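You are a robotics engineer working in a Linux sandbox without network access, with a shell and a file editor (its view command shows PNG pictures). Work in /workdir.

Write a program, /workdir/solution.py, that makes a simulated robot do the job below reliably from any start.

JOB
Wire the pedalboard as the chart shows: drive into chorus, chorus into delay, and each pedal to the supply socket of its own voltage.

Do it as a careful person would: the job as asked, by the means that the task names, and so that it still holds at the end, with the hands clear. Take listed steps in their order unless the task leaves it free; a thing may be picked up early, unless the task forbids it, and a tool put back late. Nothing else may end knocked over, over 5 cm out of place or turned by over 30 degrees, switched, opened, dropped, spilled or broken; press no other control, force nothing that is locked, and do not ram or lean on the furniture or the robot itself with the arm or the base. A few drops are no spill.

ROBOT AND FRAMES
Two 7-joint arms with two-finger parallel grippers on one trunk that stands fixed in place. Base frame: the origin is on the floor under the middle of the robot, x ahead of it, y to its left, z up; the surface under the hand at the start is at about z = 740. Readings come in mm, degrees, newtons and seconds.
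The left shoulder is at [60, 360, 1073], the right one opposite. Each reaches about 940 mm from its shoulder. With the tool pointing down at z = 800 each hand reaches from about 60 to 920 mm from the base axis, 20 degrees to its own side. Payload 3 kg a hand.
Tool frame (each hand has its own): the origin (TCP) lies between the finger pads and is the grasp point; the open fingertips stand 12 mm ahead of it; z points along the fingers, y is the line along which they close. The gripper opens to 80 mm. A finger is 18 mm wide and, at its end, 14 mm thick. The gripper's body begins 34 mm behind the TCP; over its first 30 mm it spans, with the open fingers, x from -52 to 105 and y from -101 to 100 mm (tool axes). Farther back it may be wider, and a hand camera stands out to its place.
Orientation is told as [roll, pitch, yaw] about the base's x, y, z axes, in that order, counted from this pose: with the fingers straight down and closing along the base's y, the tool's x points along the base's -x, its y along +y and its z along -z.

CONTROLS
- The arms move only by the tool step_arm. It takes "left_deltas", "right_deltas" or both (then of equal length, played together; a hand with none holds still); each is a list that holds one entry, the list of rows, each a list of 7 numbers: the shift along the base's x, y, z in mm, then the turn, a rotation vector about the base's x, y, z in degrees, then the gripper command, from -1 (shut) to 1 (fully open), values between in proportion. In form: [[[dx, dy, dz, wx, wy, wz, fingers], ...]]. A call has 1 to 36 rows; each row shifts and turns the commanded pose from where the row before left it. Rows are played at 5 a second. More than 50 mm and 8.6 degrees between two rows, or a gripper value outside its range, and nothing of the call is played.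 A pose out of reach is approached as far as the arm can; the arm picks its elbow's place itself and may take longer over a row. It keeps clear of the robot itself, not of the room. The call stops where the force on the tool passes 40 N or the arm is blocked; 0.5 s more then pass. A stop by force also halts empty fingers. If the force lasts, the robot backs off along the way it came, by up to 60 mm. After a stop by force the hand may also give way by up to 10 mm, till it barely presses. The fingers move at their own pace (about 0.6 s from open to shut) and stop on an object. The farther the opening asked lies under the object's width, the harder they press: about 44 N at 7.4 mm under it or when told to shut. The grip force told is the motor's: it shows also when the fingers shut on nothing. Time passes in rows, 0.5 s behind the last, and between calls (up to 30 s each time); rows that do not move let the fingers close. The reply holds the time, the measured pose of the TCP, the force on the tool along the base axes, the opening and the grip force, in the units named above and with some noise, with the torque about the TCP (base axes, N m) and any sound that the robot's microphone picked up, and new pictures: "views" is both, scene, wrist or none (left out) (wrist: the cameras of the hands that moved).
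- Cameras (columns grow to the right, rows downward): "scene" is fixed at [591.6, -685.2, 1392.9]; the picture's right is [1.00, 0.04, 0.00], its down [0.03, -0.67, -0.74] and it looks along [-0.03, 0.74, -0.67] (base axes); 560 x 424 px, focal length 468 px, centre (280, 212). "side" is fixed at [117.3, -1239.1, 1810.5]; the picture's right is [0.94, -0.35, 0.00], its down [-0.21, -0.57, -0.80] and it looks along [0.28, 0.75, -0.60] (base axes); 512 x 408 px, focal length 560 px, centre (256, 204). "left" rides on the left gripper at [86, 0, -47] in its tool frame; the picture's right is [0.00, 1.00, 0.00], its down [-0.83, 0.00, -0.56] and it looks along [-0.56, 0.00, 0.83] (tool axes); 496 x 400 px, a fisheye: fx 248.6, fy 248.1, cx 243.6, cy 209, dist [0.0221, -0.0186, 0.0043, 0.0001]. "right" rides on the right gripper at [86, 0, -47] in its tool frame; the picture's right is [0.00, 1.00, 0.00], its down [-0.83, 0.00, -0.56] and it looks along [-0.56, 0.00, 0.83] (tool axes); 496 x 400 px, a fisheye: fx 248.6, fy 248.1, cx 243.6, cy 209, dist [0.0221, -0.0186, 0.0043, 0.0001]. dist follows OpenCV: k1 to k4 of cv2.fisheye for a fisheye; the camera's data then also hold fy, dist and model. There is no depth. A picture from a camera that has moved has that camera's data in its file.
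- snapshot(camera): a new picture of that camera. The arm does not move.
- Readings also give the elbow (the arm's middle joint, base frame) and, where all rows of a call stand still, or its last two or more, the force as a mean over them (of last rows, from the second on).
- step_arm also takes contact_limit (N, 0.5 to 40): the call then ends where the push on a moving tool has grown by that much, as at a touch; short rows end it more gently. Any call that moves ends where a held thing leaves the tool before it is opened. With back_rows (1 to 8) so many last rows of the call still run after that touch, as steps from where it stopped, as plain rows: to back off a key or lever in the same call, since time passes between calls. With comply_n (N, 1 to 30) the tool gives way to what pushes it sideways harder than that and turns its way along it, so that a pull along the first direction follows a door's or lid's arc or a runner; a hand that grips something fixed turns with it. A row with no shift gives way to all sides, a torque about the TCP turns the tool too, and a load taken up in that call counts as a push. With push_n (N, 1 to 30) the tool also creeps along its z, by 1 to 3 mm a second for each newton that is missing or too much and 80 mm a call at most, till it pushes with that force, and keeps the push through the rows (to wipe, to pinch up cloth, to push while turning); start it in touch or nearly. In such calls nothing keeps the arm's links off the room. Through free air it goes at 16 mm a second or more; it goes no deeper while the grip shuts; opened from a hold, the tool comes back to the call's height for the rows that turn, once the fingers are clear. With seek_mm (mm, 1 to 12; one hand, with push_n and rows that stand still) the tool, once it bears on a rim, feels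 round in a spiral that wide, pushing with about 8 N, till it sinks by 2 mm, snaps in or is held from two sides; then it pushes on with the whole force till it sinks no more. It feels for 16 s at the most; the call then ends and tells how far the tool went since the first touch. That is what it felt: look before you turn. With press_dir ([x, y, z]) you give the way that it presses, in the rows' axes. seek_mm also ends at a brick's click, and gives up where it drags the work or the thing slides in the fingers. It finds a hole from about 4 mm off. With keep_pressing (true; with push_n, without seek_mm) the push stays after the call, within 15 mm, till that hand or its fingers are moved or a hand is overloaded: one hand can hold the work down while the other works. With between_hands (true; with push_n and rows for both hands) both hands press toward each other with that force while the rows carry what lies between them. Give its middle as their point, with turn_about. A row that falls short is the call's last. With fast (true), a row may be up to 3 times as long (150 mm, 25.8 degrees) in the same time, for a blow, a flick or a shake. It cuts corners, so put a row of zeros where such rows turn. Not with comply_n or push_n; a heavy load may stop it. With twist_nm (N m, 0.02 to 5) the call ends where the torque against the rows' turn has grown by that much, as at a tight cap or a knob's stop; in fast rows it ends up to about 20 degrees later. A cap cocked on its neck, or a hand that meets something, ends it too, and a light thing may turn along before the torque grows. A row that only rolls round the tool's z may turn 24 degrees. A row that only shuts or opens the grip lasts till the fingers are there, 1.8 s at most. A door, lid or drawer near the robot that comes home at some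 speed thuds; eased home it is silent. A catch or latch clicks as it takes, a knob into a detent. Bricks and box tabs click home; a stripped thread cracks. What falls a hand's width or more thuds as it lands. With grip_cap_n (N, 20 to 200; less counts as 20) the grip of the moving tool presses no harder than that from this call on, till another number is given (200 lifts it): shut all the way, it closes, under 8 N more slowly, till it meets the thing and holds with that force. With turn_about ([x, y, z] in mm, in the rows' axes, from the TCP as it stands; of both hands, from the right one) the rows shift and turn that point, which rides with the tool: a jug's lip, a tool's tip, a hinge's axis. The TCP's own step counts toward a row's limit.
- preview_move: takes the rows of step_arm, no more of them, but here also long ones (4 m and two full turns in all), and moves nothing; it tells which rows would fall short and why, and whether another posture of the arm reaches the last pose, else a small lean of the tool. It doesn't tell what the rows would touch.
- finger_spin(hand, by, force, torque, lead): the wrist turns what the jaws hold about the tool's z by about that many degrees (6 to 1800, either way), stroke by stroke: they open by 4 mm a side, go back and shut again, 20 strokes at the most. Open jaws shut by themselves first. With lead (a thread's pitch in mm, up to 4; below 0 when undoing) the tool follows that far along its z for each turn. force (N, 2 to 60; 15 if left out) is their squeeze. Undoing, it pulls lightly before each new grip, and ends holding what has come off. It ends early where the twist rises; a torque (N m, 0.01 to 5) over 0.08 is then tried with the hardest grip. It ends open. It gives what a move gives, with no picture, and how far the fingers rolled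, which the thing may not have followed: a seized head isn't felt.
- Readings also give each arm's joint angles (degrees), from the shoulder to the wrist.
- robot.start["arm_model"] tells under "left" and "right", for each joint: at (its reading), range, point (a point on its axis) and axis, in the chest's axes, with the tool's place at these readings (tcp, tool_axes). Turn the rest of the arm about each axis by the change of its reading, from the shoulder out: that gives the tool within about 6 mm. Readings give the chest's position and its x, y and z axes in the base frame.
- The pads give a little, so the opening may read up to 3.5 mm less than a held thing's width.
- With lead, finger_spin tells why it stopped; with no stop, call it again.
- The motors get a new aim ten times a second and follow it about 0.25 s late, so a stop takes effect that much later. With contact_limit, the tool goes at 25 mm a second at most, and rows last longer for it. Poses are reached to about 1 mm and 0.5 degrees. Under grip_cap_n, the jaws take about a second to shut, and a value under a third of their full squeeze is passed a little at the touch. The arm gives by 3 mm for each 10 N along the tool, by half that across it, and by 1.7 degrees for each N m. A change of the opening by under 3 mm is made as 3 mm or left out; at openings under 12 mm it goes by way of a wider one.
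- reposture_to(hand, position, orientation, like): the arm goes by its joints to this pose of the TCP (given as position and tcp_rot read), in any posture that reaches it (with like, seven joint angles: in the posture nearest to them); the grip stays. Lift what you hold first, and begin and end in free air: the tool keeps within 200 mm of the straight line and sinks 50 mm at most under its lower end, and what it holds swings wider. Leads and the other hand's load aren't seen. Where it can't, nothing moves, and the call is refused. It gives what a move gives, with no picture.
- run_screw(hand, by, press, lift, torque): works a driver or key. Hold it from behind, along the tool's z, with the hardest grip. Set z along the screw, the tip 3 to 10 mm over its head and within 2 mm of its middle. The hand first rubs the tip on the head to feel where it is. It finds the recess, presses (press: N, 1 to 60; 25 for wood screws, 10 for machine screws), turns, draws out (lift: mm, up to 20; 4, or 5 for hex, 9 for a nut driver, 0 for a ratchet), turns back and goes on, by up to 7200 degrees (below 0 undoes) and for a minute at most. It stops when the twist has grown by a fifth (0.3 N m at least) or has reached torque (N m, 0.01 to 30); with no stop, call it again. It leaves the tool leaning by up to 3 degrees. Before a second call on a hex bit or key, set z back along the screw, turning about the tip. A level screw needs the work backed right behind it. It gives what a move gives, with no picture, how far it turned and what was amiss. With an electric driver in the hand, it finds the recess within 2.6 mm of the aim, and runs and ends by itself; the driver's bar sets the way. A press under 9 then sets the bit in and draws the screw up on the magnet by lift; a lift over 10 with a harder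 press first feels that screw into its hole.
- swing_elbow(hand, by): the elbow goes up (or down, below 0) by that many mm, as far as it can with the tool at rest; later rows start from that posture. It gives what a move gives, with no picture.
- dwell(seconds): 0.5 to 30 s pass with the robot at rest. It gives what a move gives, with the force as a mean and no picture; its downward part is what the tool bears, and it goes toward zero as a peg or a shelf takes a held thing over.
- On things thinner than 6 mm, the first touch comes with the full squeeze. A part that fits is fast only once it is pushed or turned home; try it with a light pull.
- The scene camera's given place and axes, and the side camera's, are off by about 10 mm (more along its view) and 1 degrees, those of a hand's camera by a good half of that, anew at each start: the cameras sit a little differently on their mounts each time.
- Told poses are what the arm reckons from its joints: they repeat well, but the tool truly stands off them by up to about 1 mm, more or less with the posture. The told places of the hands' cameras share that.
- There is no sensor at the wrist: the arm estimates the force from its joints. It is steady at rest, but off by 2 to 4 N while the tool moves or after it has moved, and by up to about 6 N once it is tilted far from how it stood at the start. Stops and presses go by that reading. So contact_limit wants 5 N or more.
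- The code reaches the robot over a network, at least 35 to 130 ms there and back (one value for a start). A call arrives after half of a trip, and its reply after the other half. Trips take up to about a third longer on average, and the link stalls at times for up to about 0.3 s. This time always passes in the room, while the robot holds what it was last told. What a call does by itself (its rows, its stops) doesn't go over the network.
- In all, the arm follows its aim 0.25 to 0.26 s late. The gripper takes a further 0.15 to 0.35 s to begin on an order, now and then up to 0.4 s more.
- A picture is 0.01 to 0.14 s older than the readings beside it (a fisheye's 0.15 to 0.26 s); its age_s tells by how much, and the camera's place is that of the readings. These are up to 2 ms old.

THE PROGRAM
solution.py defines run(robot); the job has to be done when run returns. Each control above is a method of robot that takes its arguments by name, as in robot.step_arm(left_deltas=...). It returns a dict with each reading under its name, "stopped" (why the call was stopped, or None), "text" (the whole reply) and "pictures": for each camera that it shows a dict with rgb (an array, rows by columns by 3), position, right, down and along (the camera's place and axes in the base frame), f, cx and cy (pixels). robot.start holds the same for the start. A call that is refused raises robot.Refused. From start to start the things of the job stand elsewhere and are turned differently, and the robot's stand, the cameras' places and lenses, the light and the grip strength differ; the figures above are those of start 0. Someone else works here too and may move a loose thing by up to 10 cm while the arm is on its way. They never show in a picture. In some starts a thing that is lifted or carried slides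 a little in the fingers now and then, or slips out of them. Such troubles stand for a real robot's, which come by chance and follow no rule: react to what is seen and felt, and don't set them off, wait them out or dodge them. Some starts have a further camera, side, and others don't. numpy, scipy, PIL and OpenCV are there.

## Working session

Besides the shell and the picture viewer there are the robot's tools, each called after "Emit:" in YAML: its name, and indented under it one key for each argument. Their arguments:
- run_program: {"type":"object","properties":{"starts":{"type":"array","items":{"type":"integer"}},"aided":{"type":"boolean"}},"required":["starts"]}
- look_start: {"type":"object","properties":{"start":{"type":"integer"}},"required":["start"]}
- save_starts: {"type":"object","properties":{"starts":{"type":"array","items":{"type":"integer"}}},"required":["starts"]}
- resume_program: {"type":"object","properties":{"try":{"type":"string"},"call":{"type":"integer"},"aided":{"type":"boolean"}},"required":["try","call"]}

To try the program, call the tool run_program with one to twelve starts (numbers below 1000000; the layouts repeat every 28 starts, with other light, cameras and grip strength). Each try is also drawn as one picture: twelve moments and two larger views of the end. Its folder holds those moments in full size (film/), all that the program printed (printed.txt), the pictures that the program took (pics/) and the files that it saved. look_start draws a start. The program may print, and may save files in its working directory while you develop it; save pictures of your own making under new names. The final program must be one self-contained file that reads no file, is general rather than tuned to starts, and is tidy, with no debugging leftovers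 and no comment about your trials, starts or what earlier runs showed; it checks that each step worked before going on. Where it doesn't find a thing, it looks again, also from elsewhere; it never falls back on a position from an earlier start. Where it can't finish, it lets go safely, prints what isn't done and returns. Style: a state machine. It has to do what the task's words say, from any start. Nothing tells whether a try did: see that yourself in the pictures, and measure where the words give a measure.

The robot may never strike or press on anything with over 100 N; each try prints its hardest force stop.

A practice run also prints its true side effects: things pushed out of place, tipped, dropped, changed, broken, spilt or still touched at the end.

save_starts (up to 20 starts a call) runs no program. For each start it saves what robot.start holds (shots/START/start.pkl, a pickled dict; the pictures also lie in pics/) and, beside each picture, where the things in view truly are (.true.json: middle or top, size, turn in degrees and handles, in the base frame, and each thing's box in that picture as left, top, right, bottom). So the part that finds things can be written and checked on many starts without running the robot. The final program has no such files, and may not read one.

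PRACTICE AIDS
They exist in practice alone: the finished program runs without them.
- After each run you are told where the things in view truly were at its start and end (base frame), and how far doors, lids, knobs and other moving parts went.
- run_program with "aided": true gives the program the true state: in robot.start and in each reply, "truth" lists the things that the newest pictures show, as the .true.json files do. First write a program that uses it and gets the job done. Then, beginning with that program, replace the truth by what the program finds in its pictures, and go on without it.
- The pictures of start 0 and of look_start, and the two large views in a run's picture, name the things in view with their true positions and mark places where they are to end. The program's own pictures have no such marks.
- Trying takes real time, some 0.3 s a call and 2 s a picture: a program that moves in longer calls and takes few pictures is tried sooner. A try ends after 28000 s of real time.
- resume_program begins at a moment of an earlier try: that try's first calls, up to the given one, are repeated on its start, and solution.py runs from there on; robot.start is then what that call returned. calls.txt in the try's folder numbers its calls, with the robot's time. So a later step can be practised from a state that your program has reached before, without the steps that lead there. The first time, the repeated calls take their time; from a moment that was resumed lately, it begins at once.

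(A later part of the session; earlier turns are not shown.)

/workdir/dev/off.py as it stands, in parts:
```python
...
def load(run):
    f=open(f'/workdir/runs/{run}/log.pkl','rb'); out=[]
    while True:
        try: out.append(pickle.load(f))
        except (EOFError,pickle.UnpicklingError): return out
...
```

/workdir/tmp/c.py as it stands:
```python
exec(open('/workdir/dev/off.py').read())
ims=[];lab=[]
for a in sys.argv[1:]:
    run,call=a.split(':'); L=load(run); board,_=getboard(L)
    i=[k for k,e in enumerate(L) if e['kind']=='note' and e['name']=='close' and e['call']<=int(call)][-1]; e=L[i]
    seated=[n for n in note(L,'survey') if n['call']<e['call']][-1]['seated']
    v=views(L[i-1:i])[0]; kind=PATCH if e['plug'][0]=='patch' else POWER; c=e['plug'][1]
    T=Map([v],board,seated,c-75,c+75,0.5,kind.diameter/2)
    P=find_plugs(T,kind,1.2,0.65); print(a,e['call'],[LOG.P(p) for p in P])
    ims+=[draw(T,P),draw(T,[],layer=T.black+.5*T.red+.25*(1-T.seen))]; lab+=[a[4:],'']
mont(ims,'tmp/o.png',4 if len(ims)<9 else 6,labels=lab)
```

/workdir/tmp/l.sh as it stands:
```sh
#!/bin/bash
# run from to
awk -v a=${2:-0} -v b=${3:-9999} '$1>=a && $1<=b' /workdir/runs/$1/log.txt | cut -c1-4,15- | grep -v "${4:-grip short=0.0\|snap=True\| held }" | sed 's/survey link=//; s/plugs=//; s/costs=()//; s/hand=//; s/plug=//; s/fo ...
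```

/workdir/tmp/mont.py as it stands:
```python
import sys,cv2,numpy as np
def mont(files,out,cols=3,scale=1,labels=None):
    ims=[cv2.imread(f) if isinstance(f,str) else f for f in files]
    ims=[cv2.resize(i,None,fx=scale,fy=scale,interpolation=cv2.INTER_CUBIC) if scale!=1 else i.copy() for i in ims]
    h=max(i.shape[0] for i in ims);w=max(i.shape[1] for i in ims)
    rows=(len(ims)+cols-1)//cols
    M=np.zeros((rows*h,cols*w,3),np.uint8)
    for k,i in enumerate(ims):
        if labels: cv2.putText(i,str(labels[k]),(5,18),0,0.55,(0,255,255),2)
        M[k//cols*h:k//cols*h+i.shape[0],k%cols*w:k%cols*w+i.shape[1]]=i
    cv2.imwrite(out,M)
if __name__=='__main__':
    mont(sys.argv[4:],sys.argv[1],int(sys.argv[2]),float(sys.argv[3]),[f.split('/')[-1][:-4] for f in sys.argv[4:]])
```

Emit:
run_program:
  starts: [140,143,147,148,149,154,157,160,161,163,165,167]
  aided: true

```text
start 140: the program ran to its end; ended at 732 s after 369 calls; force stops 0; side effects: none; picture: runs/031_start140/film.png
truly, at the start (base frame, mm): patch lead middle [677.0, 201.0, 743.0]; patch plug middle [685.0, 327.0, 747.0], turned 177.0 degrees; patch plug middle [671.0, 75.0, 747.0], turned -3.0 degrees; patch lead middle [616.0, -186.0, 743.0]; patch plug middle [638.0, -62.0, 747.0], turned 170.0 degrees; patch plug middle [595.0, -310.0, 747.0], turned -10.0 degrees; power lead middle [492.0, -86.0, 742.0]; power plug middle [452.0, 157.0, 745.0], turned -171.0 degrees; power plug middle [532.0, -328.0, 745.0], turned -171.0 degrees; power lead middle [594.0, 128.0, 742.0]; power plug middle [621.0, 373.0, 745.0], turned 174.0 degrees; power plug middle [568.0, -116.0, 745.0], turned 174.0 degrees; power lead middle [650.0, 29.0, 742.0]; power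 plug middle [651.0, 274.0, 745.0], turned 180.0 degrees; power plug middle [649.0, -217.0, 745.0], turned 180.0 degrees; thumb wheel middle [516.0, -456.0, 758.0], turned -90.0 degrees
truly, at the end (base frame, mm): patch lead middle [604.0, 20.0, 767.0]; patch plug middle [677.0, -5.0, 776.0], turned -90.0 degrees; patch plug middle [677.0, 51.0, 776.0], turned -90.0 degrees; patch lead middle [603.0, 134.0, 775.0]; patch plug middle [677.0, 169.0, 776.0], turned 90.0 degrees; patch plug middle [677.0, 113.0, 776.0], turned 90.0 degrees; power lead middle [559.0, -55.0, 755.0]; power plug middle [667.0, 82.0, 776.0], turned -90.0 degrees; power plug middle [667.0, -201.0, 776.0], turned -88.0 degrees; power lead middle [574.0, 34.0, 754.0]; power plug middle [667.0, 200.0, 776.0], turned 98.0 degrees; power plug middle [667.0, -139.0, 776.0], turned 78.0 degrees; power lead middle [542.0, -106.0, 755.0]; power plug middle [667.0, -170.0, 776.0], turned -93.0 degrees; power plug middle [667.0, -36.0, 776.0], turned -88.0 degrees; thumb wheel middle [516.0, -456.0, 758.0], turned -90.0 degrees
CARRY: injected slip
CARRY: injected slip
CARRY: injected slip
The pedalboard is wired.

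start 143: the program ran to its end; ended at 605 s after 310 calls; force stops 0; side effects: none; picture: runs/031_start143/film.png
truly, at the start (base frame, mm): patch lead middle [659.0, 313.0, 743.0]; patch plug middle [692.0, 435.0, 747.0], turned -17.0 degrees; patch plug middle [639.0, 189.0, 747.0], turned 175.0 degrees; patch lead middle [646.0, -17.0, 749.0]; patch plug middle [649.0, 108.0, 747.0], turned 175.0 degrees; patch plug middle [669.0, -140.0, 747.0], turned 11.0 degrees; power lead middle [608.0, 248.0, 743.0]; power plug middle [573.0, 491.0, 746.0], turned -171.0 degrees; power plug middle [646.0, 5.0, 745.0], turned 5.0 degrees; power lead middle [541.0, 212.0, 742.0]; power plug middle [532.0, 457.0, 745.0], turned -178.0 degrees; power plug middle [551.0, -34.0, 745.0], turned -178.0 degrees; power lead middle [626.0, 52.0, 744.0]; power plug middle [645.0, 295.0, 746.0], turned -161.0 degrees; power plug middle [600.0, -192.0, 745.0], turned -2.0 degrees; switch ring middle [564.0, -356.0, 757.0], turned -90.0 degrees
truly, at the end (base frame, mm): patch lead middle [603.0, 122.0, 766.0]; patch plug middle [677.0, 151.0, 776.0], turned -90.0 degrees; patch plug middle [677.0, 95.0, 776.0], turned -89.0 degrees; patch lead middle [603.0, 238.0, 769.0]; patch plug middle [677.0, 213.0, 776.0], turned -90.0 degrees; patch plug middle [677.0, 269.0, 776.0], turned -90.0 degrees; power lead middle [541.0, -1.0, 756.0]; power plug middle [667.0, -70.0, 776.0], turned 89.0 degrees; power plug middle [667.0, 64.0, 776.0], turned 80.0 degrees; power lead middle [559.0, 46.0, 752.0]; power plug middle [666.0, 182.0, 775.0], turned 80.0 degrees; power plug middle [667.0, -101.0, 776.0], turned -92.0 degrees; power lead middle [576.0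, 129.0, 756.0]; power plug middle [667.0, -39.0, 776.0], turned -89.0 degrees; power plug middle [667.0, 300.0, 776.0], turned -92.0 degrees; thumb wheel middle [516.0, -356.0, 758.0], turned -90.0 degrees
CARRY: injected slip
The pedalboard is wired.

start 147: the program ran to its end; ended at 823 s after 412 calls; force stops 0; side effects: none; picture: runs/031_start147/film.png
truly, at the start (base frame, mm): patch lead middle [660.0, 99.0, 743.0]; patch plug middle [650.0, 224.0, 747.0], turned -175.0 degrees; patch plug middle [673.0, -27.0, 747.0], turned 5.0 degrees; patch lead middle [646.0, -139.0, 743.0]; patch plug middle [625.0, -15.0, 747.0], turned -170.0 degrees; patch plug middle [669.0, -263.0, 747.0], turned 10.0 degrees; power lead middle [474.0, -41.0, 742.0]; power plug middle [462.0, 205.0, 745.0], turned -177.0 degrees; power plug middle [485.0, -286.0, 745.0], turned -177.0 degrees; power lead middle [565.0, 100.0, 743.0]; power plug middle [593.0, 344.0, 745.0], turned -5.0 degrees; power plug middle [540.0, -144.0, 745.0], turned 178.0 degrees; power lead middle [567.0, -42.0, 744.0]; power plug middle [586.0, 200.0, 745.0], turned 172.0 degrees; power plug middle [546.0, -284.0, 745.0], turned -8.0 degrees; thumb wheel middle [516.0, -456.0, 758.0], turned -90.0 degrees
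truly, at the end (base frame, mm): patch lead middle [605.0, 30.0, 765.0]; patch plug middle [677.0, -5.0, 776.0], turned -90.0 degrees; patch plug middle [677.0, 51.0, 776.0], turned -89.0 degrees; patch lead middle [602.0, 142.0, 766.0]; patch plug middle [677.0, 113.0, 776.0], turned 90.0 degrees; patch plug middle [677.0, 169.0, 776.0], turned -87.0 degrees; power lead middle [559.0, -58.0, 754.0]; power plug middle [667.0, 82.0, 776.0], turned -94.0 degrees; power plug middle [667.0, -201.0, 776.0], turned 79.0 degrees; power lead middle [542.0, -103.0, 754.0]; power plug middle [667.0, -170.0, 776.0], turned 141.0 degrees; power plug middle [667.0, -36.0, 776.0], turned 85.0 degrees; power lead middle [574.0, 33.0, 755.0]; power plug middle [667.0, 200.0, 776.0], turned 96.0 degrees; power plug middle [667.0, -139.0, 776.0], turned -13.0 degrees; thumb wheel middle [516.0, -456.0, 758.0], turned -90.0 degrees
APPROACH: something lies against the plug
CARRY: injected slip
CARRY: injected slip
INSERT: injected slip
The pedalboard is wired.

start 148: the program ran to its end; ended at 748 s after 372 calls; force stops 0; side effects: none; picture: runs/031_start148/film.png
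truly, at the start (base frame, mm): patch lead middle [682.0, 227.0, 743.0]; patch plug middle [708.0, 350.0, 747.0], turned 168.0 degrees; patch plug middle [657.0, 104.0, 747.0], turned -16.0 degrees; patch lead middle [690.0, -79.0, 744.0]; patch plug middle [712.0, 45.0, 747.0], turned 176.0 degrees; patch plug middle [674.0, -204.0, 747.0], turned -8.0 degrees; power lead middle [554.0, 25.0, 742.0]; power plug middle [561.0, 271.0, 745.0], turned 178.0 degrees; power plug middle [547.0, -221.0, 745.0], turned 178.0 degrees; power lead middle [672.0, 124.0, 742.0]; power plug middle [631.0, 366.0, 745.0], turned -171.0 degrees; power plug middle [713.0, -118.0, 745.0], turned -174.0 degrees; power lead middle [606.0, 93.0, 742.0]; power plug middle [587.0, 338.0, 745.0], turned -176.0 degrees; power plug middle [625.0, -152.0, 745.0], turned -176.0 degrees; thumb wheel middle [566.0, -456.0, 758.0], turned -90.0 degrees
truly, at the end (base frame, mm): patch lead middle [653.0, 140.0, 767.0]; patch plug middle [727.0, 113.0, 776.0], turned -90.0 degrees; patch plug middle [727.0, 169.0, 776.0], turned -90.0 degrees; patch lead middle [653.0, 21.0, 768.0]; patch plug middle [727.0, 51.0, 776.0], turned 90.0 degrees; patch plug middle [727.0, -5.0, 776.0], turned 90.0 degrees; power lead middle [591.0, -92.0, 757.0]; power plug middle [717.0, -170.0, 776.0], turned 90.0 degrees; power plug middle [717.0, -36.0, 776.0], turned 89.0 degrees; power lead middle [624.0, 34.0, 754.0]; power plug middle [717.0, 200.0, 776.0], turned -117.0 degrees; power plug middle [717.0, -139.0, 776.0], turned 69.0 degrees; power lead middle [609.0, -55.0, 754.0]; power plug middle [717.0, 82.0, 776.0], turned -97.0 degrees; power plug middle [717.0, -201.0, 776.0], turned -87.0 degrees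; thumb wheel middle [566.0, -456.0, 758.0], turned -90.0 degrees
CARRY: injected slip
CARRY: injected slip
APPROACH: something lies against the plug
APPROACH: something lies against the plug
CARRY: injected slip
The pedalboard is wired.

start 149: the program ran to its end; ended at 667 s after 342 calls; force stops 1, the hardest at 40 N; side effects: none; picture: runs/031_start149/film.png
truly, at the start (base frame, mm): patch lead middle [761.0, 249.0, 743.0]; patch plug middle [767.0, 375.0, 747.0], turned 178.0 degrees; patch plug middle [758.0, 123.0, 747.0], turned -2.0 degrees; patch lead middle [743.0, -171.0, 743.0]; patch plug middle [764.0, -47.0, 747.0], turned 171.0 degrees; patch plug middle [723.0, -296.0, 747.0], turned -9.0 degrees; power lead middle [713.0, 181.0, 742.0]; power plug middle [699.0, 425.0, 745.0], turned 7.0 degrees; power plug middle [709.0, -64.0, 745.0], turned -172.0 degrees; power lead middle [605.0, 16.0, 742.0]; power plug middle [555.0, 257.0, 745.0], turned -169.0 degrees; power plug middle [654.0, -224.0, 745.0], turned -169.0 degrees; power lead middle [693.0, 86.0, 743.0]; power plug middle [673.0, 323.0, 745.0], turned 169.0 degrees; power plug middle [709.0, -153.0, 745.0], turned -10.0 degrees; thumb wheel middle [616.0, -406.0, 758.0], turned -90.0 degrees
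truly, at the end (base frame, mm): patch lead middle [703.0, 190.0, 766.0]; patch plug middle [777.0, 219.0, 776.0], turned 91.0 degrees; patch plug middle [777.0, 163.0, 776.0], turned 87.0 degrees; patch lead middle [702.0, 73.0, 767.0]; patch plug middle [777.0, 101.0, 776.0], turned -92.0 degrees; patch plug middle [777.0, 45.0, 776.0], turned -89.0 degrees; power lead middle [674.0, 83.0, 755.0]; power plug middle [767.0, 250.0, 776.0], turned -110.0 degrees; power plug middle [767.0, -89.0, 776.0], turned -89.0 degrees; power lead middle [659.0, -4.0, 754.0]; power plug middle [767.0, 132.0, 776.0], turned 100.0 degrees; power plug middle [767.0, -151.0, 776.0], turned 90.0 degrees; power lead middle [642.0, -57.0, 755.0]; power plug middle [767.0, -120.0, 777.0], turned -103.0 degrees; power plug middle [767.0, 14.0, 776.0], turned 84.0 degrees; thumb wheel middle [616.0, -406.0, 758.0], turned -90.0 degrees
GRIP: the fingers shut to 25.2 mm, which isn't the plug
CARRY: injected slip
CARRY: injected slip
The pedalboard is wired.

start 154: the program ran to its end; ended at 628 s after 317 calls; force stops 0; side effects: none; picture: runs/031_start154/film.png
truly, at the start (base frame, mm): patch lead middle [784.0, 304.0, 743.0]; patch plug middle [823.0, 424.0, 747.0], turned 161.0 degrees; patch plug middle [753.0, 182.0, 747.0], turned -14.0 degrees; patch lead middle [747.0, -47.0, 743.0]; patch plug middle [727.0, 77.0, 747.0], turned -170.0 degrees; patch plug middle [769.0, -171.0, 747.0], turned 10.0 degrees; power lead middle [572.0, 79.0, 742.0]; power plug middle [597.0, 323.0, 745.0], turned 174.0 degrees; power plug middle [547.0, -166.0, 745.0], turned 174.0 degrees; power lead middle [633.0, -28.0, 742.0]; power plug middle [632.0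, 217.0, 745.0], turned -180.0 degrees; power plug middle [634.0, -274.0, 745.0], turned -180.0 degrees; power lead middle [671.0, -25.0, 742.0]; power plug middle [674.0, 221.0, 745.0], turned 179.0 degrees; power plug middle [667.0, -270.0, 745.0], turned 179.0 degrees; thumb wheel middle [616.0, -406.0, 758.0], turned -90.0 degrees
truly, at the end (base frame, mm): patch lead middle [703.0, 191.0, 766.0]; patch plug middle [777.0, 219.0, 776.0], turned 91.0 degrees; patch plug middle [777.0, 163.0, 776.0], turned -47.0 degrees; patch lead middle [703.0, 74.0, 766.0]; patch plug middle [777.0, 45.0, 776.0], turned -90.0 degrees; patch plug middle [777.0, 101.0, 776.0], turned -89.0 degrees; power lead middle [643.0, -68.0, 758.0]; power plug middle [767.0, -120.0, 776.0], turned -93.0 degrees; power plug middle [767.0, 14.0, 776.0], turned -98.0 degrees; power lead middle [659.0, -6.0, 754.0]; power plug middle [767.0, 132.0, 776.0], turned 109.0 degrees; power plug middle [767.0, -151.0, 776.0], turned 86.0 degrees; power lead middle [674.0, 83.0, 754.0]; power plug middle [767.0, 250.0, 776.0], turned 88.0 degrees; power plug middle [767.0, -89.0, 776.0], turned 87.0 degrees; thumb wheel middle [616.0, -406.0, 758.0], turned -90.0 degrees
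CARRY: injected slip
CARRY: injected slip
The pedalboard is wired.

start 157: the program ran to its end; ended at 726 s after 370 calls; force stops 0; side effects: none; picture: runs/031_start157/film.png
truly, at the start (base frame, mm): patch lead middle [688.0, 224.0, 743.0]; patch plug middle [707.0, 348.0, 747.0], turned 171.0 degrees; patch plug middle [671.0, 99.0, 747.0], turned -8.0 degrees; patch lead middle [690.0, -125.0, 743.0]; patch plug middle [695.0, 1.0, 747.0], turned 178.0 degrees; patch plug middle [686.0, -251.0, 747.0], turned -2.0 degrees; power lead middle [531.0, 10.0, 742.0]; power plug middle [511.0, 255.0, 745.0], turned -175.0 degrees; power plug middle [552.0, -235.0, 745.0], turned -175.0 degrees; power lead middle [632.0, 143.0, 742.0]; power plug middle [667.0, 386.0, 745.0], turned 172.0 degrees; power plug middle [597.0, -101.0, 745.0], turned 1.0 degrees; power lead middle [663.0, 22.0, 743.0]; power plug middle [703.0, 264.0, 746.0], turned -70.0 degrees; power plug middle [653.0, -223.0, 745.0], turned -179.0 degrees; thumb wheel middle [566.0, -406.0, 758.0], turned -90.0 degrees
truly, at the end (base frame, mm): patch lead middle [652.0, 74.0, 771.0]; patch plug middle [727.0, 45.0, 776.0], turned 90.0 degrees; patch plug middle [727.0, 101.0, 776.0], turned 90.0 degrees; patch lead middle [653.0, 192.0, 766.0]; patch plug middle [727.0, 219.0, 776.0], turned 92.0 degrees; patch plug middle [727.0, 163.0, 776.0], turned 1.0 degrees; power lead middle [609.0, -7.0, 754.0]; power plug middle [717.0, 132.0, 776.0], turned -95.0 degrees; power plug middle [717.0, -151.0, 776.0], turned -74.0 degrees; power lead middle [625.0, 84.0, 754.0]; power plug middle [717.0, -89.0, 776.0], turned 100.0 degrees; power plug middle [717.0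, 250.0, 776.0], turned -74.0 degrees; power lead middle [592.0, -63.0, 754.0]; power plug middle [717.0, -120.0, 776.0], turned 90.0 degrees; power plug middle [717.0, 14.0, 776.0], turned 89.0 degrees; thumb wheel middle [566.0, -406.0, 758.0], turned -90.0 degrees
CARRY: injected slip
INSERT: injected slip
CARRY: injected slip
The pedalboard is wired.

start 160: the program ran to its end; ended at 681 s after 327 calls; force stops 0; side effects: none; picture: runs/031_start160/film.png
truly, at the start (base frame, mm): patch lead middle [637.0, 124.0, 743.0]; patch plug middle [642.0, 250.0, 747.0], turned 178.0 degrees; patch plug middle [634.0, -2.0, 747.0], turned -2.0 degrees; patch lead middle [628.0, -307.0, 743.0]; patch plug middle [622.0, -181.0, 747.0], turned -177.0 degrees; patch plug middle [637.0, -432.0, 747.0], turned 3.0 degrees; power lead middle [472.0, -54.0, 742.0]; power plug middle [464.0, 192.0, 745.0], turned 1.0 degrees; power plug middle [481.0, -299.0, 745.0], turned -178.0 degrees; power lead middle [515.0, -161.0, 742.0]; power plug middle [504.0, 82.0, 745.0], turned -8.0 degrees; power plug middle [554.0, -402.0, 745.0], turned -170.0 degrees; power lead middle [617.0, -14.0, 742.0]; power plug middle [573.0, 228.0, 745.0], turned -170.0 degrees; power plug middle [662.0, -256.0, 745.0], turned -170.0 degrees; thumb wheel middle [516.0, -556.0, 758.0], turned -90.0 degrees
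truly, at the end (base frame, mm): patch lead middle [603.0, -78.0, 766.0]; patch plug middle [677.0, -49.0, 776.0], turned 91.0 degrees; patch plug middle [677.0, -105.0, 776.0], turned 89.0 degrees; patch lead middle [602.0, 41.0, 766.0]; patch plug middle [677.0, 13.0, 776.0], turned 91.0 degrees; patch plug middle [677.0, 69.0, 776.0], turned 89.0 degrees; power lead middle [542.0, -206.0, 754.0]; power plug middle [667.0, -270.0, 776.0], turned -94.0 degrees; power plug middle [667.0, -136.0, 776.0], turned 89.0 degrees; power lead middle [574.0, -66.0, 754.0]; power plug middle [667.0, 100.0, 776.0], turned -91.0 degrees; power plug middle [667.0, -239.0, 776.0], turned 84.0 degrees; power lead middle [559.0, -159.0, 754.0]; power plug middle [667.0, -301.0, 776.0], turned -89.0 degrees; power plug middle [667.0, -18.0, 776.0], turned 89.0 degrees; thumb wheel middle [516.0, -556.0, 758.0], turned -90.0 degrees
CARRY: injected slip
CARRY: injected slip
The pedalboard is wired.

start 161: the program ran to its end; ended at 337 s after 193 calls; force stops 18, the hardest at 63 N; side effects: pb patch1 is still touched; picture: runs/031_start161/film.png
truly, at the start (base frame, mm): patch lead middle [633.0, 175.0, 745.0]; patch plug middle [603.0, 298.0, 747.0], turned 15.0 degrees; patch plug middle [648.0, 50.0, 747.0], turned -173.0 degrees; patch lead middle [636.0, -256.0, 743.0]; patch plug middle [632.0, -130.0, 747.0], turned -178.0 degrees; patch plug middle [643.0, -382.0, 747.0], turned 3.0 degrees; power lead middle [567.0, -150.0, 742.0]; power plug middle [605.0, 92.0, 745.0], turned 170.0 degrees; power plug middle [524.0, -392.0, 745.0], turned 169.0 degrees; power lead middle [500.0, -51.0, 742.0]; power plug middle [491.0, 189.0,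 745.0], turned -169.0 degrees; power plug middle [408.0, -258.0, 745.0], turned -51.0 degrees; power lead middle [667.0, -11.0, 742.0]; power plug middle [689.0, 234.0, 746.0], turned 14.0 degrees; power plug middle [654.0, -256.0, 745.0], turned -179.0 degrees; thumb wheel middle [516.0, -506.0, 758.0], turned -90.0 degrees
truly, at the end (base frame, mm): patch lead middle [575.0, -9.0, 759.0]; patch plug middle [575.0, 79.0, 750.0], turned -99.0 degrees; patch plug middle [677.0, -54.0, 776.0], turned -91.0 degrees; patch lead middle [615.0, 98.0, 816.0]; patch plug middle [671.0, 119.0, 777.0], turned 116.0 degrees; patch plug middle [671.0, 64.0, 777.0], turned 71.0 degrees; power lead middle [564.0, -147.0, 742.0]; power plug middle [597.0, 97.0, 745.0], turned 174.0 degrees; power plug middle [525.0, -389.0, 746.0], turned -10.0 degrees; power lead middle [491.0, -50.0, 742.0]; power plug middle [491.0, 191.0, 746.0], turned 2.0 degrees; power plug middle [408.0, -258.0, 746.0], turned -51.0 degrees; power lead middle [667.0, -11.0, 742.0]; power plug middle [689.0, 234.0, 746.0], turned 18.0 degrees; power plug middle [655.0, -256.0, 746.0], turned -179.0 degrees; switch ring middle [564.0, -506.0, 757.0], turned -90.0 degrees
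CARRY: injected slip
CARRY: injected slip
CARRY: injected slip
CARRY: stopped in row 6 (left hand): the force on the tool passed its limit at 56 N (the readings are from after the stop); the commanded pose is now the measured one
SURVEY: stopped in row 3 (left hand): the force on the tool passed its limit at 46 N (the readings are from after the stop); the commanded pose is now the measured one
SURVEY: stopped in row 2 (left hand): the force on the tool passed its limit at 45 N (the readings are from after the stop); the commanded pose is now the measured one
SURVEY: stopped in row 2 (left hand): the force on the tool passed its limit at 49 N (the readings are from after the stop); the commanded pose is now the measured one
SURVEY: stopped in row 2 (left hand): the force on the tool passed its limit at 63 N (the readings are from after the stop); the commanded pose is now the measured one
SURVEY: stopped in row 2 (left hand): the force on the tool passed its limit at 47 N (the readings are from after the stop); the commanded pose is now the measured one
SURVEY: stopped in row 2 (left hand): the force on the tool passed its limit at 52 N (the readings are from after the stop); the commanded pose is now the measured one
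SURVEY: stopped in row 2 (left hand): the force on the tool passed its limit at 46 N (the readings are from after the stop); the commanded pose is now the measured one
SURVEY: stopped in row 2 (left hand): the force on the tool passed its limit at 46 N (the readings are from after the stop); the commanded pose is now the measured one
SURVEY: stopped in row 2 (left hand): the force on the tool passed its limit at 45 N (the readings are from after the stop); the commanded pose is now the measured one
SURVEY: stopped in row 2 (left hand): the force on the tool passed its limit at 45 N (the readings are from after the stop); the commanded pose is now the measured one
SURVEY: stopped in row 2 (left hand): the force on the tool passed its limit at 47 N (the readings are from after the stop); the commanded pose is now the measured one
SURVEY: stopped in row 2 (left hand): the force on the tool passed its limit at 55 N (the readings are from after the stop); the commanded pose is now the measured one
SURVEY: stopped in row 2 (left hand): the force on the tool passed its limit at 47 N (the readings are from after the stop); the commanded pose is now the measured one
Not done: chorus to delay, drive to supply, chorus to supply, delay to supply.

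start 163: the program ran to its end; ended at 697 s after 355 calls; force stops 0; side effects: none; picture: runs/031_start163/film.png
truly, at the start (base frame, mm): patch lead middle [631.0, 243.0, 745.0]; patch plug middle [614.0, 368.0, 747.0], turned -172.0 degrees; patch plug middle [657.0, 120.0, 747.0], turned 11.0 degrees; patch lead middle [677.0, -224.0, 743.0]; patch plug middle [660.0, -100.0, 747.0], turned -174.0 degrees; patch plug middle [708.0, -346.0, 747.0], turned 16.0 degrees; power lead middle [505.0, 115.0, 742.0]; power plug middle [532.0, 359.0, 745.0], turned 174.0 degrees; power plug middle [478.0, -129.0, 745.0], turned 174.0 degrees; power lead middle [614.0, 83.0, 744.0]; power plug middle [675.0, 321.0, 745.0], turned 173.0 degrees; power plug middle [560.0, -153.0, 745.0], turned 3.0 degrees; power lead middle [614.0, 19.0, 742.0]; power plug middle [586.0, 260.0, 745.0], turned -179.0 degrees; power plug middle [647.0, -223.0, 745.0], turned -174.0 degrees; thumb wheel middle [516.0, -456.0, 758.0], turned -90.0 degrees
truly, at the end (base frame, mm): patch lead middle [604.0, 140.0, 764.0]; patch plug middle [677.0, 113.0, 776.0], turned -93.0 degrees; patch plug middle [677.0, 169.0, 776.0], turned -90.0 degrees; patch lead middle [604.0, 31.0, 764.0]; patch plug middle [677.0, -5.0, 776.0], turned 91.0 degrees; patch plug middle [677.0, 51.0, 776.0], turned 89.0 degrees; power lead middle [559.0, -58.0, 753.0]; power plug middle [667.0, 82.0, 776.0], turned -174.0 degrees; power plug middle [667.0, -200.0, 776.0], turned -84.0 degrees; power lead middle [574.0, 34.0, 754.0]; power plug middle [667.0, -139.0, 776.0], turned -92.0 degrees; power plug middle [667.0, 200.0, 776.0], turned -84.0 degrees; power lead middle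 [542.0, -97.0, 756.0]; power plug middle [667.0, -170.0, 776.0], turned -110.0 degrees; power plug middle [667.0, -36.0, 776.0], turned -83.0 degrees; thumb wheel middle [516.0, -456.0, 758.0], turned -90.0 degrees
CARRY: injected slip
CARRY: injected slip
INSERT: injected slip
The pedalboard is wired.

start 165: the program ran to its end; ended at 740 s after 365 calls; force stops 0; side effects: none; picture: runs/031_start165/film.png
truly, at the start (base frame, mm): patch lead middle [690.0, 351.0, 743.0]; patch plug middle [720.0, 473.0, 747.0], turned 167.0 degrees; patch plug middle [662.0, 228.0, 747.0], turned -13.0 degrees; patch lead middle [709.0, -68.0, 743.0]; patch plug middle [695.0, 56.0, 747.0], turned -178.0 degrees; patch plug middle [742.0, -189.0, 747.0], turned 17.0 degrees; power lead middle [558.0, 117.0, 742.0]; power plug middle [554.0, 363.0, 745.0], turned -179.0 degrees; power plug middle [561.0, -129.0, 745.0], turned -179.0 degrees; power lead middle [713.0, 137.0, 743.0]; power plug middle [712.0, 382.0, 745.0], turned -179.0 degrees; power plug middle [690.0, -105.0, 746.0], turned -30.0 degrees; power lead middle [613.0, 108.0, 742.0]; power plug middle [613.0, 354.0, 745.0], turned 180.0 degrees; power plug middle [614.0, -137.0, 745.0], turned 180.0 degrees; thumb wheel middle [566.0, -356.0, 758.0], turned -90.0 degrees
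truly, at the end (base frame, mm): patch lead middle [653.0, 241.0, 766.0]; patch plug middle [727.0, 269.0, 776.0], turned 92.0 degrees; patch plug middle [727.0, 213.0, 776.0], turned 82.0 degrees; patch lead middle [653.0, 124.0, 765.0]; patch plug middle [727.0, 95.0, 776.0], turned -92.0 degrees; patch plug middle [727.0, 151.0, 776.0], turned -89.0 degrees; power lead middle [609.0, 43.0, 753.0]; power plug middle [717.0, -101.0, 776.0], turned 92.0 degrees; power plug middle [717.0, 182.0, 776.0], turned 88.0 degrees; power lead middle [591.0, 3.0, 756.0]; power plug middle [717.0, -70.0, 776.0], turned 90.0 degrees; power plug middle [717.0, 64.0, 776.0], turned 82.0 degrees; power lead middle [623.0, 133.0, 754.0]; power plug middle [717.0, -39.0, 776.0], turned 91.0 degrees; power plug middle [717.0, 300.0, 776.0], turned -77.0 degrees; thumb wheel middle [566.0, -356.0, 758.0], turned -90.0 degrees
INSERT: injected slip
CARRY: injected slip
The pedalboard is wired.

start 167: the program ran to its end; ended at 512 s after 248 calls; force stops 0; side effects: none; picture: runs/031_start167/film.png
truly, at the start (base frame, mm): patch lead middle [665.0, 216.0, 743.0]; patch plug middle [667.0, 342.0, 747.0], turned 179.0 degrees; patch plug middle [665.0, 90.0, 747.0], turned -1.0 degrees; patch lead middle [714.0, -132.0, 743.0]; patch plug middle [705.0, -6.0, 747.0], turned 5.0 degrees; patch plug middle [717.0, -258.0, 747.0], turned -179.0 degrees; power lead middle [551.0, 185.0, 742.0]; power plug middle [577.0, 430.0, 745.0], turned 174.0 degrees; power plug middle [524.0, -59.0, 745.0], turned 174.0 degrees; power lead middle [610.0, -33.0, 742.0]; power plug middle [593.0, 212.0, 745.0], turned -176.0 degrees; power plug middle [628.0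, -278.0, 745.0], turned -176.0 degrees; power lead middle [719.0, 151.0, 742.0]; power plug middle [719.0, 397.0, 745.0], turned 180.0 degrees; power plug middle [719.0, -94.0, 745.0], turned 180.0 degrees; switch ring middle [614.0, -406.0, 757.0], turned -90.0 degrees
truly, at the end (base frame, mm): patch lead middle [652.0, 191.0, 767.0]; patch plug middle [727.0, 219.0, 776.0], turned 92.0 degrees; patch plug middle [727.0, 163.0, 776.0], turned 84.0 degrees; patch lead middle [653.0, 74.0, 766.0]; patch plug middle [727.0, 45.0, 776.0], turned 123.0 degrees; patch plug middle [727.0, 101.0, 776.0], turned -89.0 degrees; power lead middle [624.0, 84.0, 755.0]; power plug middle [717.0, 250.0, 776.0], turned 109.0 degrees; power plug middle [717.0, -89.0, 776.0], turned -82.0 degrees; power lead middle [609.0, -4.0, 754.0]; power plug middle [717.0, 132.0, 776.0], turned -91.0 degrees; power plug middle [717.0, -151.0, 776.0], turned 80.0 degrees; power lead middle [592.0, -57.0, 755.0]; power plug middle [717.0, -120.0, 776.0], turned -100.0 degrees; power plug middle [717.0, 14.0, 776.0], turned 81.0 degrees; thumb wheel middle [566.0, -406.0, 758.0], turned -90.0 degrees
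The pedalboard is wired.
```

```bash
cd /workdir; bash tmp/l.sh 031_start161 100 168 | cut -c1-130; python3 - <<'E'
exec(open('dev/off.py').read())
L=load('031_start161')
for e in L:
    if e['kind']=='move' and 150<=e['call']<=167:
        r=e['reading']; print(e['call'],e['tag'],[np.round(p) for p in e['paths'].get('left',[])][:2],r['left_position'],r['left_tcp_rot'],r['left_width'],r['left_contact_force'],r.get('heard'))
E
echo; bash tmp/l.sh 031_start149 | grep -B4 -A3 "shut to" | cut -c1-130; grep -n "force on" runs/031_start149/calls.txt | head; python3 - <<'E'
exec(open('/workdir/dev/off.py').read())
L=load('031_start149')
for e in L:
    if e['kind']=='move' and e['stopped'] and 'limit at' in e['stopped']: print(e['call'],e['tag'],e['options'],e['stopped'][:100])
E
```

```text
104 patch n=2 (415,-44@-161:1.00 642,14@-2:1.00) exp=[628.7 2.1]
106 PLAN left 415,-44@-161:1.00 g=(-4 0 0 0) yaw=-160.6 to=(delay 0) cost=6.5
108 close (418,-45@-159:0.95)
114 HEARD tag=carry what=thud
115 SLIP tag=carry at=[467.5 -26.3 927.6 0.2 0. -90.6] w=0
116 !! injected slip
123 patch n=2 (397,-106@-142:1.00 577,41@27:0.99) exp=[478.5 -22.8]
125 PLAN left 397,-106@-142:1.00 g=(-4 0 0 0) yaw=-142.4 to=(delay 0) cost=2.8
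127 close (399,-106@-142:0.96)
145 patch n=1 (454,16@137:0.99) costs=(-9.7 45) exp=[447.2 25.3]
147 PLAN right 454,16@137:0.99 g=(-4 0 0 0) yaw=137 to=(chorus 2) cost=6.3
149 close (455,16@136:0.96)
156 SLIP tag=carry at=[606.1 14.1 822.1 0. 0. 14.8] w=0
157 !! injected slip
166 patch n=2 (610,63@29:0.91) costs=(1.7 26.4 45) exp=[621.4 3.2]
168 PLAN left 610,63@29:0.91 g=(13 -25 -10 0) yaw=3.7 to=[531.7 95.5 753.4 0. -10. 78.7] cost=39
150 grip [] [509.9, 419.6, 1079.3] [-0.2, 0.0, -0.1] 79.9 [-0.9, 0.4, -0.4] None
151 grip [] [509.9, 419.6, 1079.3] [-0.2, 0.0, -0.1] 79.9 [0.0, 0.6, 0.1] None
152 grip [] [509.9, 419.7, 1079.2] [-0.2, 0.0, -0.1] 79.9 [0.0, 0.7, 0.1] None
153 grip [] [509.9, 419.7, 1079.2] [-0.2, 0.0, -0.1] 79.9 [0.0, 0.8, 0.1] None
154 carry [] [509.9, 419.7, 1079.3] [-0.2, 0.0, -0.1] 79.9 [0.8, 0.7, -0.3] None
155 carry [] [509.9, 419.6, 1079.2] [-0.2, 0.0, -0.1] 79.9 [0.9, 0.6, -0.3] None
156 carry [] [509.9, 419.6, 1079.3] [-0.2, 0.0, -0.1] 79.9 [0.9, 0.6, -0.3] None
157 carry [] [509.9, 419.7, 1079.3] [-0.2, 0.0, -0.1] 79.9 [0.8, 1.5, -0.6] None
158 recover [] [509.9, 419.6, 1079.2] [-0.2, 0.0, -0.1] 79.9 [0.7, 1.4, -0.5] None
159 recover [] [509.9, 419.6, 1079.2] [-0.2, 0.0, -0.1] 79.9 [0.7, 1.4, -0.6] None
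160 survey [array([581., 308., 959.,   0.,  18.,   0.])] [581.3, 307.7, 958.9] [0.0, 17.9, 0.1] 79.9 [0.1, -0.3, -1.4] None
163 survey [array([581.,  78., 959.,   0.,  18.,   0.])] [581.1, 78.4, 958.9] [0.1, 17.9, 0.1] 79.9 [-1.1, -1.9, -2.0] None
167 survey [] [581.4, 77.6, 958.9] [0.0, 17.9, 0.1] 79.9 [-2.9, 0.7, -3.3] None

100 patch n=2 (560,-285@-104:0.99 704,-122@18:0.99) exp=[ 569.5 -274. ]
102 PLAN left 560,-285@-104:0.99 g=(-4 12 -10 0) yaw=-92.3 to=(chorus 2) cost=11.9
104 close (561,-284@-104:0.94)
108 STOP tag=grip why=stopped in row 1 (left hand): the force on the tool passed its limit at 40 N (the readings are from after th
108 !! the fingers shut to 25.2 mm, which isn't the plug
116 patch n=2 (555,-289@-108:1.00 703,-123@22:0.98) exp=[ 561.7 -279.9]
118 PLAN right 703,-123@22:0.98 g=(36 -12 -20 0) yaw=10.2 to=[664.7 68.4 754.4 0. -20. 10.2] cost=39
120 close (704,-121@23:0.98)
108 grip {} stopped in row 1 (left hand): the force on the tool passed its limit at 40 N (the readings are from 
```

View /workdir/runs/031_start161/film.png

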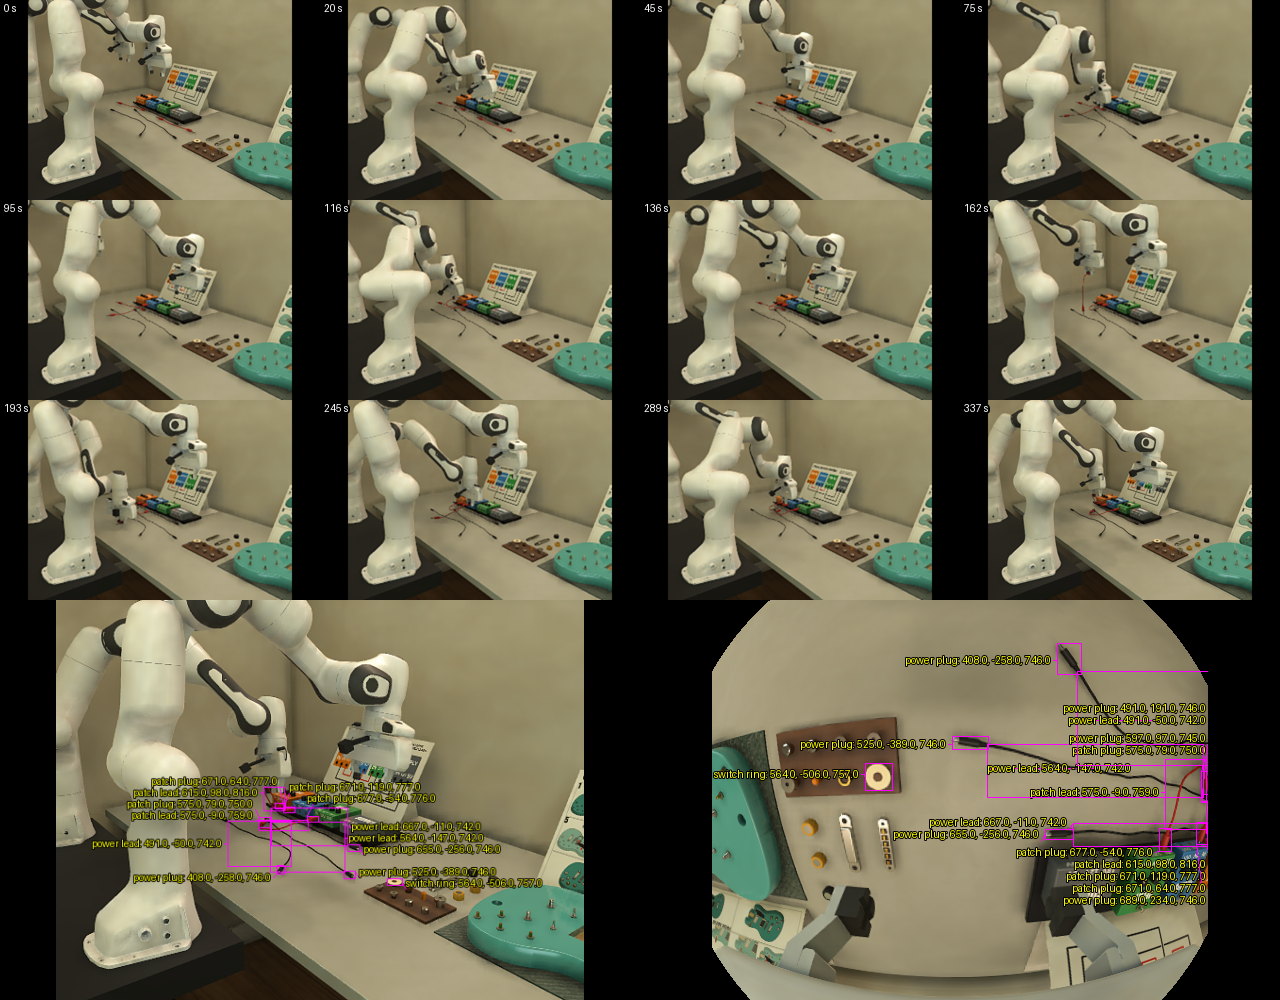

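```bash
cd /workdir; python3 - <<'E'
exec(open('dev/off.py').read())
L=load('031_start161')
for e in L:
    if e['kind']=='move' and (169<=e['call']<=181 or e['call']>190):
        r=e['reading']; print(e['call'],e['tag'],[np.round(p[:3]) for p in e['paths'].get('left',[])][:2],r['left_position'],r['left_tcp_rot'],r['left_width'],r['left_contact_force'],r.get('heard'))
E
ls runs/031_start161/film | tr '\n' ' '; python3 tmp/c.py 031_start161:170 031_start149:104
```

```text
169 approach [array([622.,  69., 890.]), array([622.,  69., 840.])] [622.0, 69.6, 840.3] [0.3, -9.6, 3.5] 79.9 [0.0, 0.9, 3.2] None
171 grip [array([622.,  70., 835.])] [621.6, 68.8, 835.1] [-0.1, -10.0, 2.7] 36.4 [-1.7, 0.2, 1.8] None
172 grip [array([622.,  70., 768.])] [621.4, 70.1, 768.4] [0.0, -10.0, 2.7] 36.4 [-0.1, 0.6, 0.3] None
173 grip [array([622.,  70., 754.])] [621.9, 69.6, 754.2] [-0.1, -10.0, 2.7] 36.4 [0.2, 0.5, 1.7] None
174 grip [] [621.9, 69.6, 754.2] [-0.1, -10.0, 2.7] 12.9 [0.4, 0.5, 1.8] None
175 carry [array([622.,  70., 795.]), array([549.,  70., 822.])] [577.9, 73.7, 809.8] [-0.7, -10.9, 2.9] 12.6 [7.2, -0.2, -5.0] None
176 recover [] [579.7, 74.0, 809.5] [-0.7, -10.9, 2.9] 20.7 [2.9, -0.5, -1.7] None
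177 recover [array([580.,  74., 850.])] [589.6, 74.2, 827.5] [-1.2, -11.0, 2.6] 20.4 [6.0, -2.1, -5.8] None
178 survey [array([581.,  78., 959.])] [599.1, 75.6, 834.1] [-1.5, -5.6, 1.7] 59.5 [7.8, -3.6, -15.0] None
179 recover [array([599.,  76., 850.])] [598.8, 75.3, 840.9] [-2.6, -6.1, 1.2] 41.1 [10.4, -3.9, -16.9] None
180 survey [array([581.,  78., 959.])] [602.6, 74.1, 837.9] [-3.4, -4.1, 0.4] 78.5 [7.9, -7.3, -14.8] None
181 recover [array([603.,  74., 850.])] [600.8, 68.3, 842.1] [-4.9, -4.2, -0.7] 78.5 [8.1, -6.0, -13.4] None
191 survey [array([581.,  78., 959.])] [598.2, 61.5, 852.9] [-12.8, 7.1, -8.8] 79.6 [6.6, -3.6, -14.2] None
192 survey [array([581.,  78., 959.])] [598.6, 61.9, 851.2] [-13.3, 7.5, -9.5] 79.6 [4.7, -1.9, -11.0] None
193 finish [array([599.,  62., 890.]), array([ 510.,  420., 1080.])] [598.0, 57.6, 858.2] [-15.1, 6.4, -11.0] 79.9 [9.3, -6.6, -20.6] None
00_0s.png 01_20s.png 02_45s.png 03_75s.png 04_95s.png 05_116s.png 06_136s.png 07_162s.png 08_193s.png 09_245s.png 10_289s.png 11_337s.png 031_start161:170 170 ['613,65@28:0.86', '603,60@-165:0.71']
031_start149:104 104 ['560,-287@-104:0.94']
```

View /workdir/tmp/o.png

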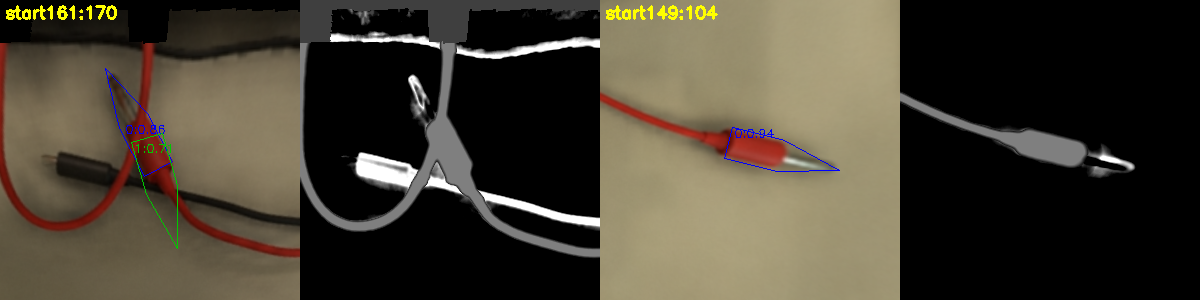

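```bash
cd /workdir; python3 - <<'E'
exec(open('dev/off.py').read())
L=load('031_start149')
for e in L:
    if e['kind']=='move' and (101<=e['call']<=110):
        r=e['reading']; print(e['call'],e['tag'],[np.round(p[:3]) for p in e['paths'].get('left',[])][-1:],r['left_position'],r['left_tcp_rot'],r['left_width'],r['left_contact_force'],r['left_joint angles'],r['left_elbow'],r['right_position'],r['right_contact_force'],(e['stopped'] or '')[:60])
E
ls runs/031_start161/ runs/031_start161/pics | tail -12 | tr '\n' ' '; python3 -c "
import cv2
a=cv2.imread('/workdir/runs/031_start161/film/11_337s.png'); print(a.shape); h,w=a.shape[:2]
c=a[int(h*.36):int(h*.62),int(w*.34):int(w*.6)]; cv2.imwrite('/workdir/tmp/o.png',cv2.resize(c,None,fx=4,fy=4,interpolation=cv2.INTER_CUBIC))"
```

```text
101 survey [] [681.1, 177.0, 959.7] [0.1, 18.1, 0.1] 79.9 [-1.8, 1.1, 2.6] [10.3, 34.6, 6.1, 82.9, 1.4, 80.1, 15.6] [302.0, 307.0, 1285.8] [509.7, -383.1, 1078.9] [0.6, -0.7, 0.1] 
103 approach [array([ 561., -281.,  840.])] [560.5, -280.5, 839.7] [0.2, -10.2, -92.2] 79.9 [-2.7, -0.7, 0.7] [37.8, 66.4, 24.5, 53.8, -18.6, 55.6, -35.7] [291.2, 136.9, 1130.9] [510.1, -382.7, 1078.8] [0.8, -1.0, -0.1] 
105 grip [array([ 562., -280.,  835.])] [561.5, -280.3, 834.6] [-0.3, -9.9, -92.2] 29.2 [-1.7, -0.3, 2.0] [38.1, 67.6, 24.5, 52.1, -18.4, 56.5, -36.2] [291.0, 135.1, 1124.0] [510.1, -382.7, 1078.8] [0.6, -0.7, -0.3] 
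106 grip [array([ 562., -280.,  768.])] [561.4, -280.1, 768.8] [0.1, -10.0, -92.3] 29.2 [-1.8, -1.0, 1.8] [39.7, 75.2, 23.1, 47.4, -18.9, 52.9, -37.0] [289.0, 128.0, 1080.0] [510.1, -382.7, 1078.8] [0.8, -0.6, -0.3] 
107 grip [array([ 562., -280.,  754.])] [561.3, -279.7, 754.6] [0.1, -10.0, -92.2] 29.2 [-0.9, -1.3, 2.9] [40.2, 77.4, 22.9, 45.4, -18.8, 52.7, -37.4] [287.9, 126.0, 1067.9] [510.1, -382.7, 1078.8] [0.8, -0.6, -0.3] 
108 grip [] [561.7, -279.8, 753.5] [0.0, -10.1, -91.7] 25.2 [0.1, -0.7, 2.5] [40.2, 77.5, 22.8, 45.3, -18.7, 52.6, -37.0] [287.9, 125.9, 1067.0] [510.1, -382.7, 1078.8] [0.7, -0.7, -0.3] stopped in row 1 (left hand): the force on the tool passed i
109 recover [] [561.7, -279.9, 753.5] [0.0, -10.1, -91.8] 33.1 [-0.4, -0.7, 2.1] [40.2, 77.5, 22.8, 45.3, -18.7, 52.6, -37.0] [287.9, 125.9, 1067.0] [510.1, -382.7, 1078.8] [0.7, -0.7, -0.4] 
110 recover [array([ 562., -280.,  850.])] [561.5, -279.0, 850.3] [0.0, -10.1, -91.7] 33.1 [-0.9, 0.1, -0.1] [37.8, 65.2, 24.1, 54.2, -17.7, 56.3, -35.6] [291.0, 138.0, 1137.1] [510.1, -382.7, 1078.9] [0.8, -0.6, -0.2] 
179_right.json 179_right.png 193_left.json 193_left.png 194_right.json 194_right.png 196_left.json 196_left.png 197_right.json 197_right.png 203_left.json 203_left.png (400, 640, 3)
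```

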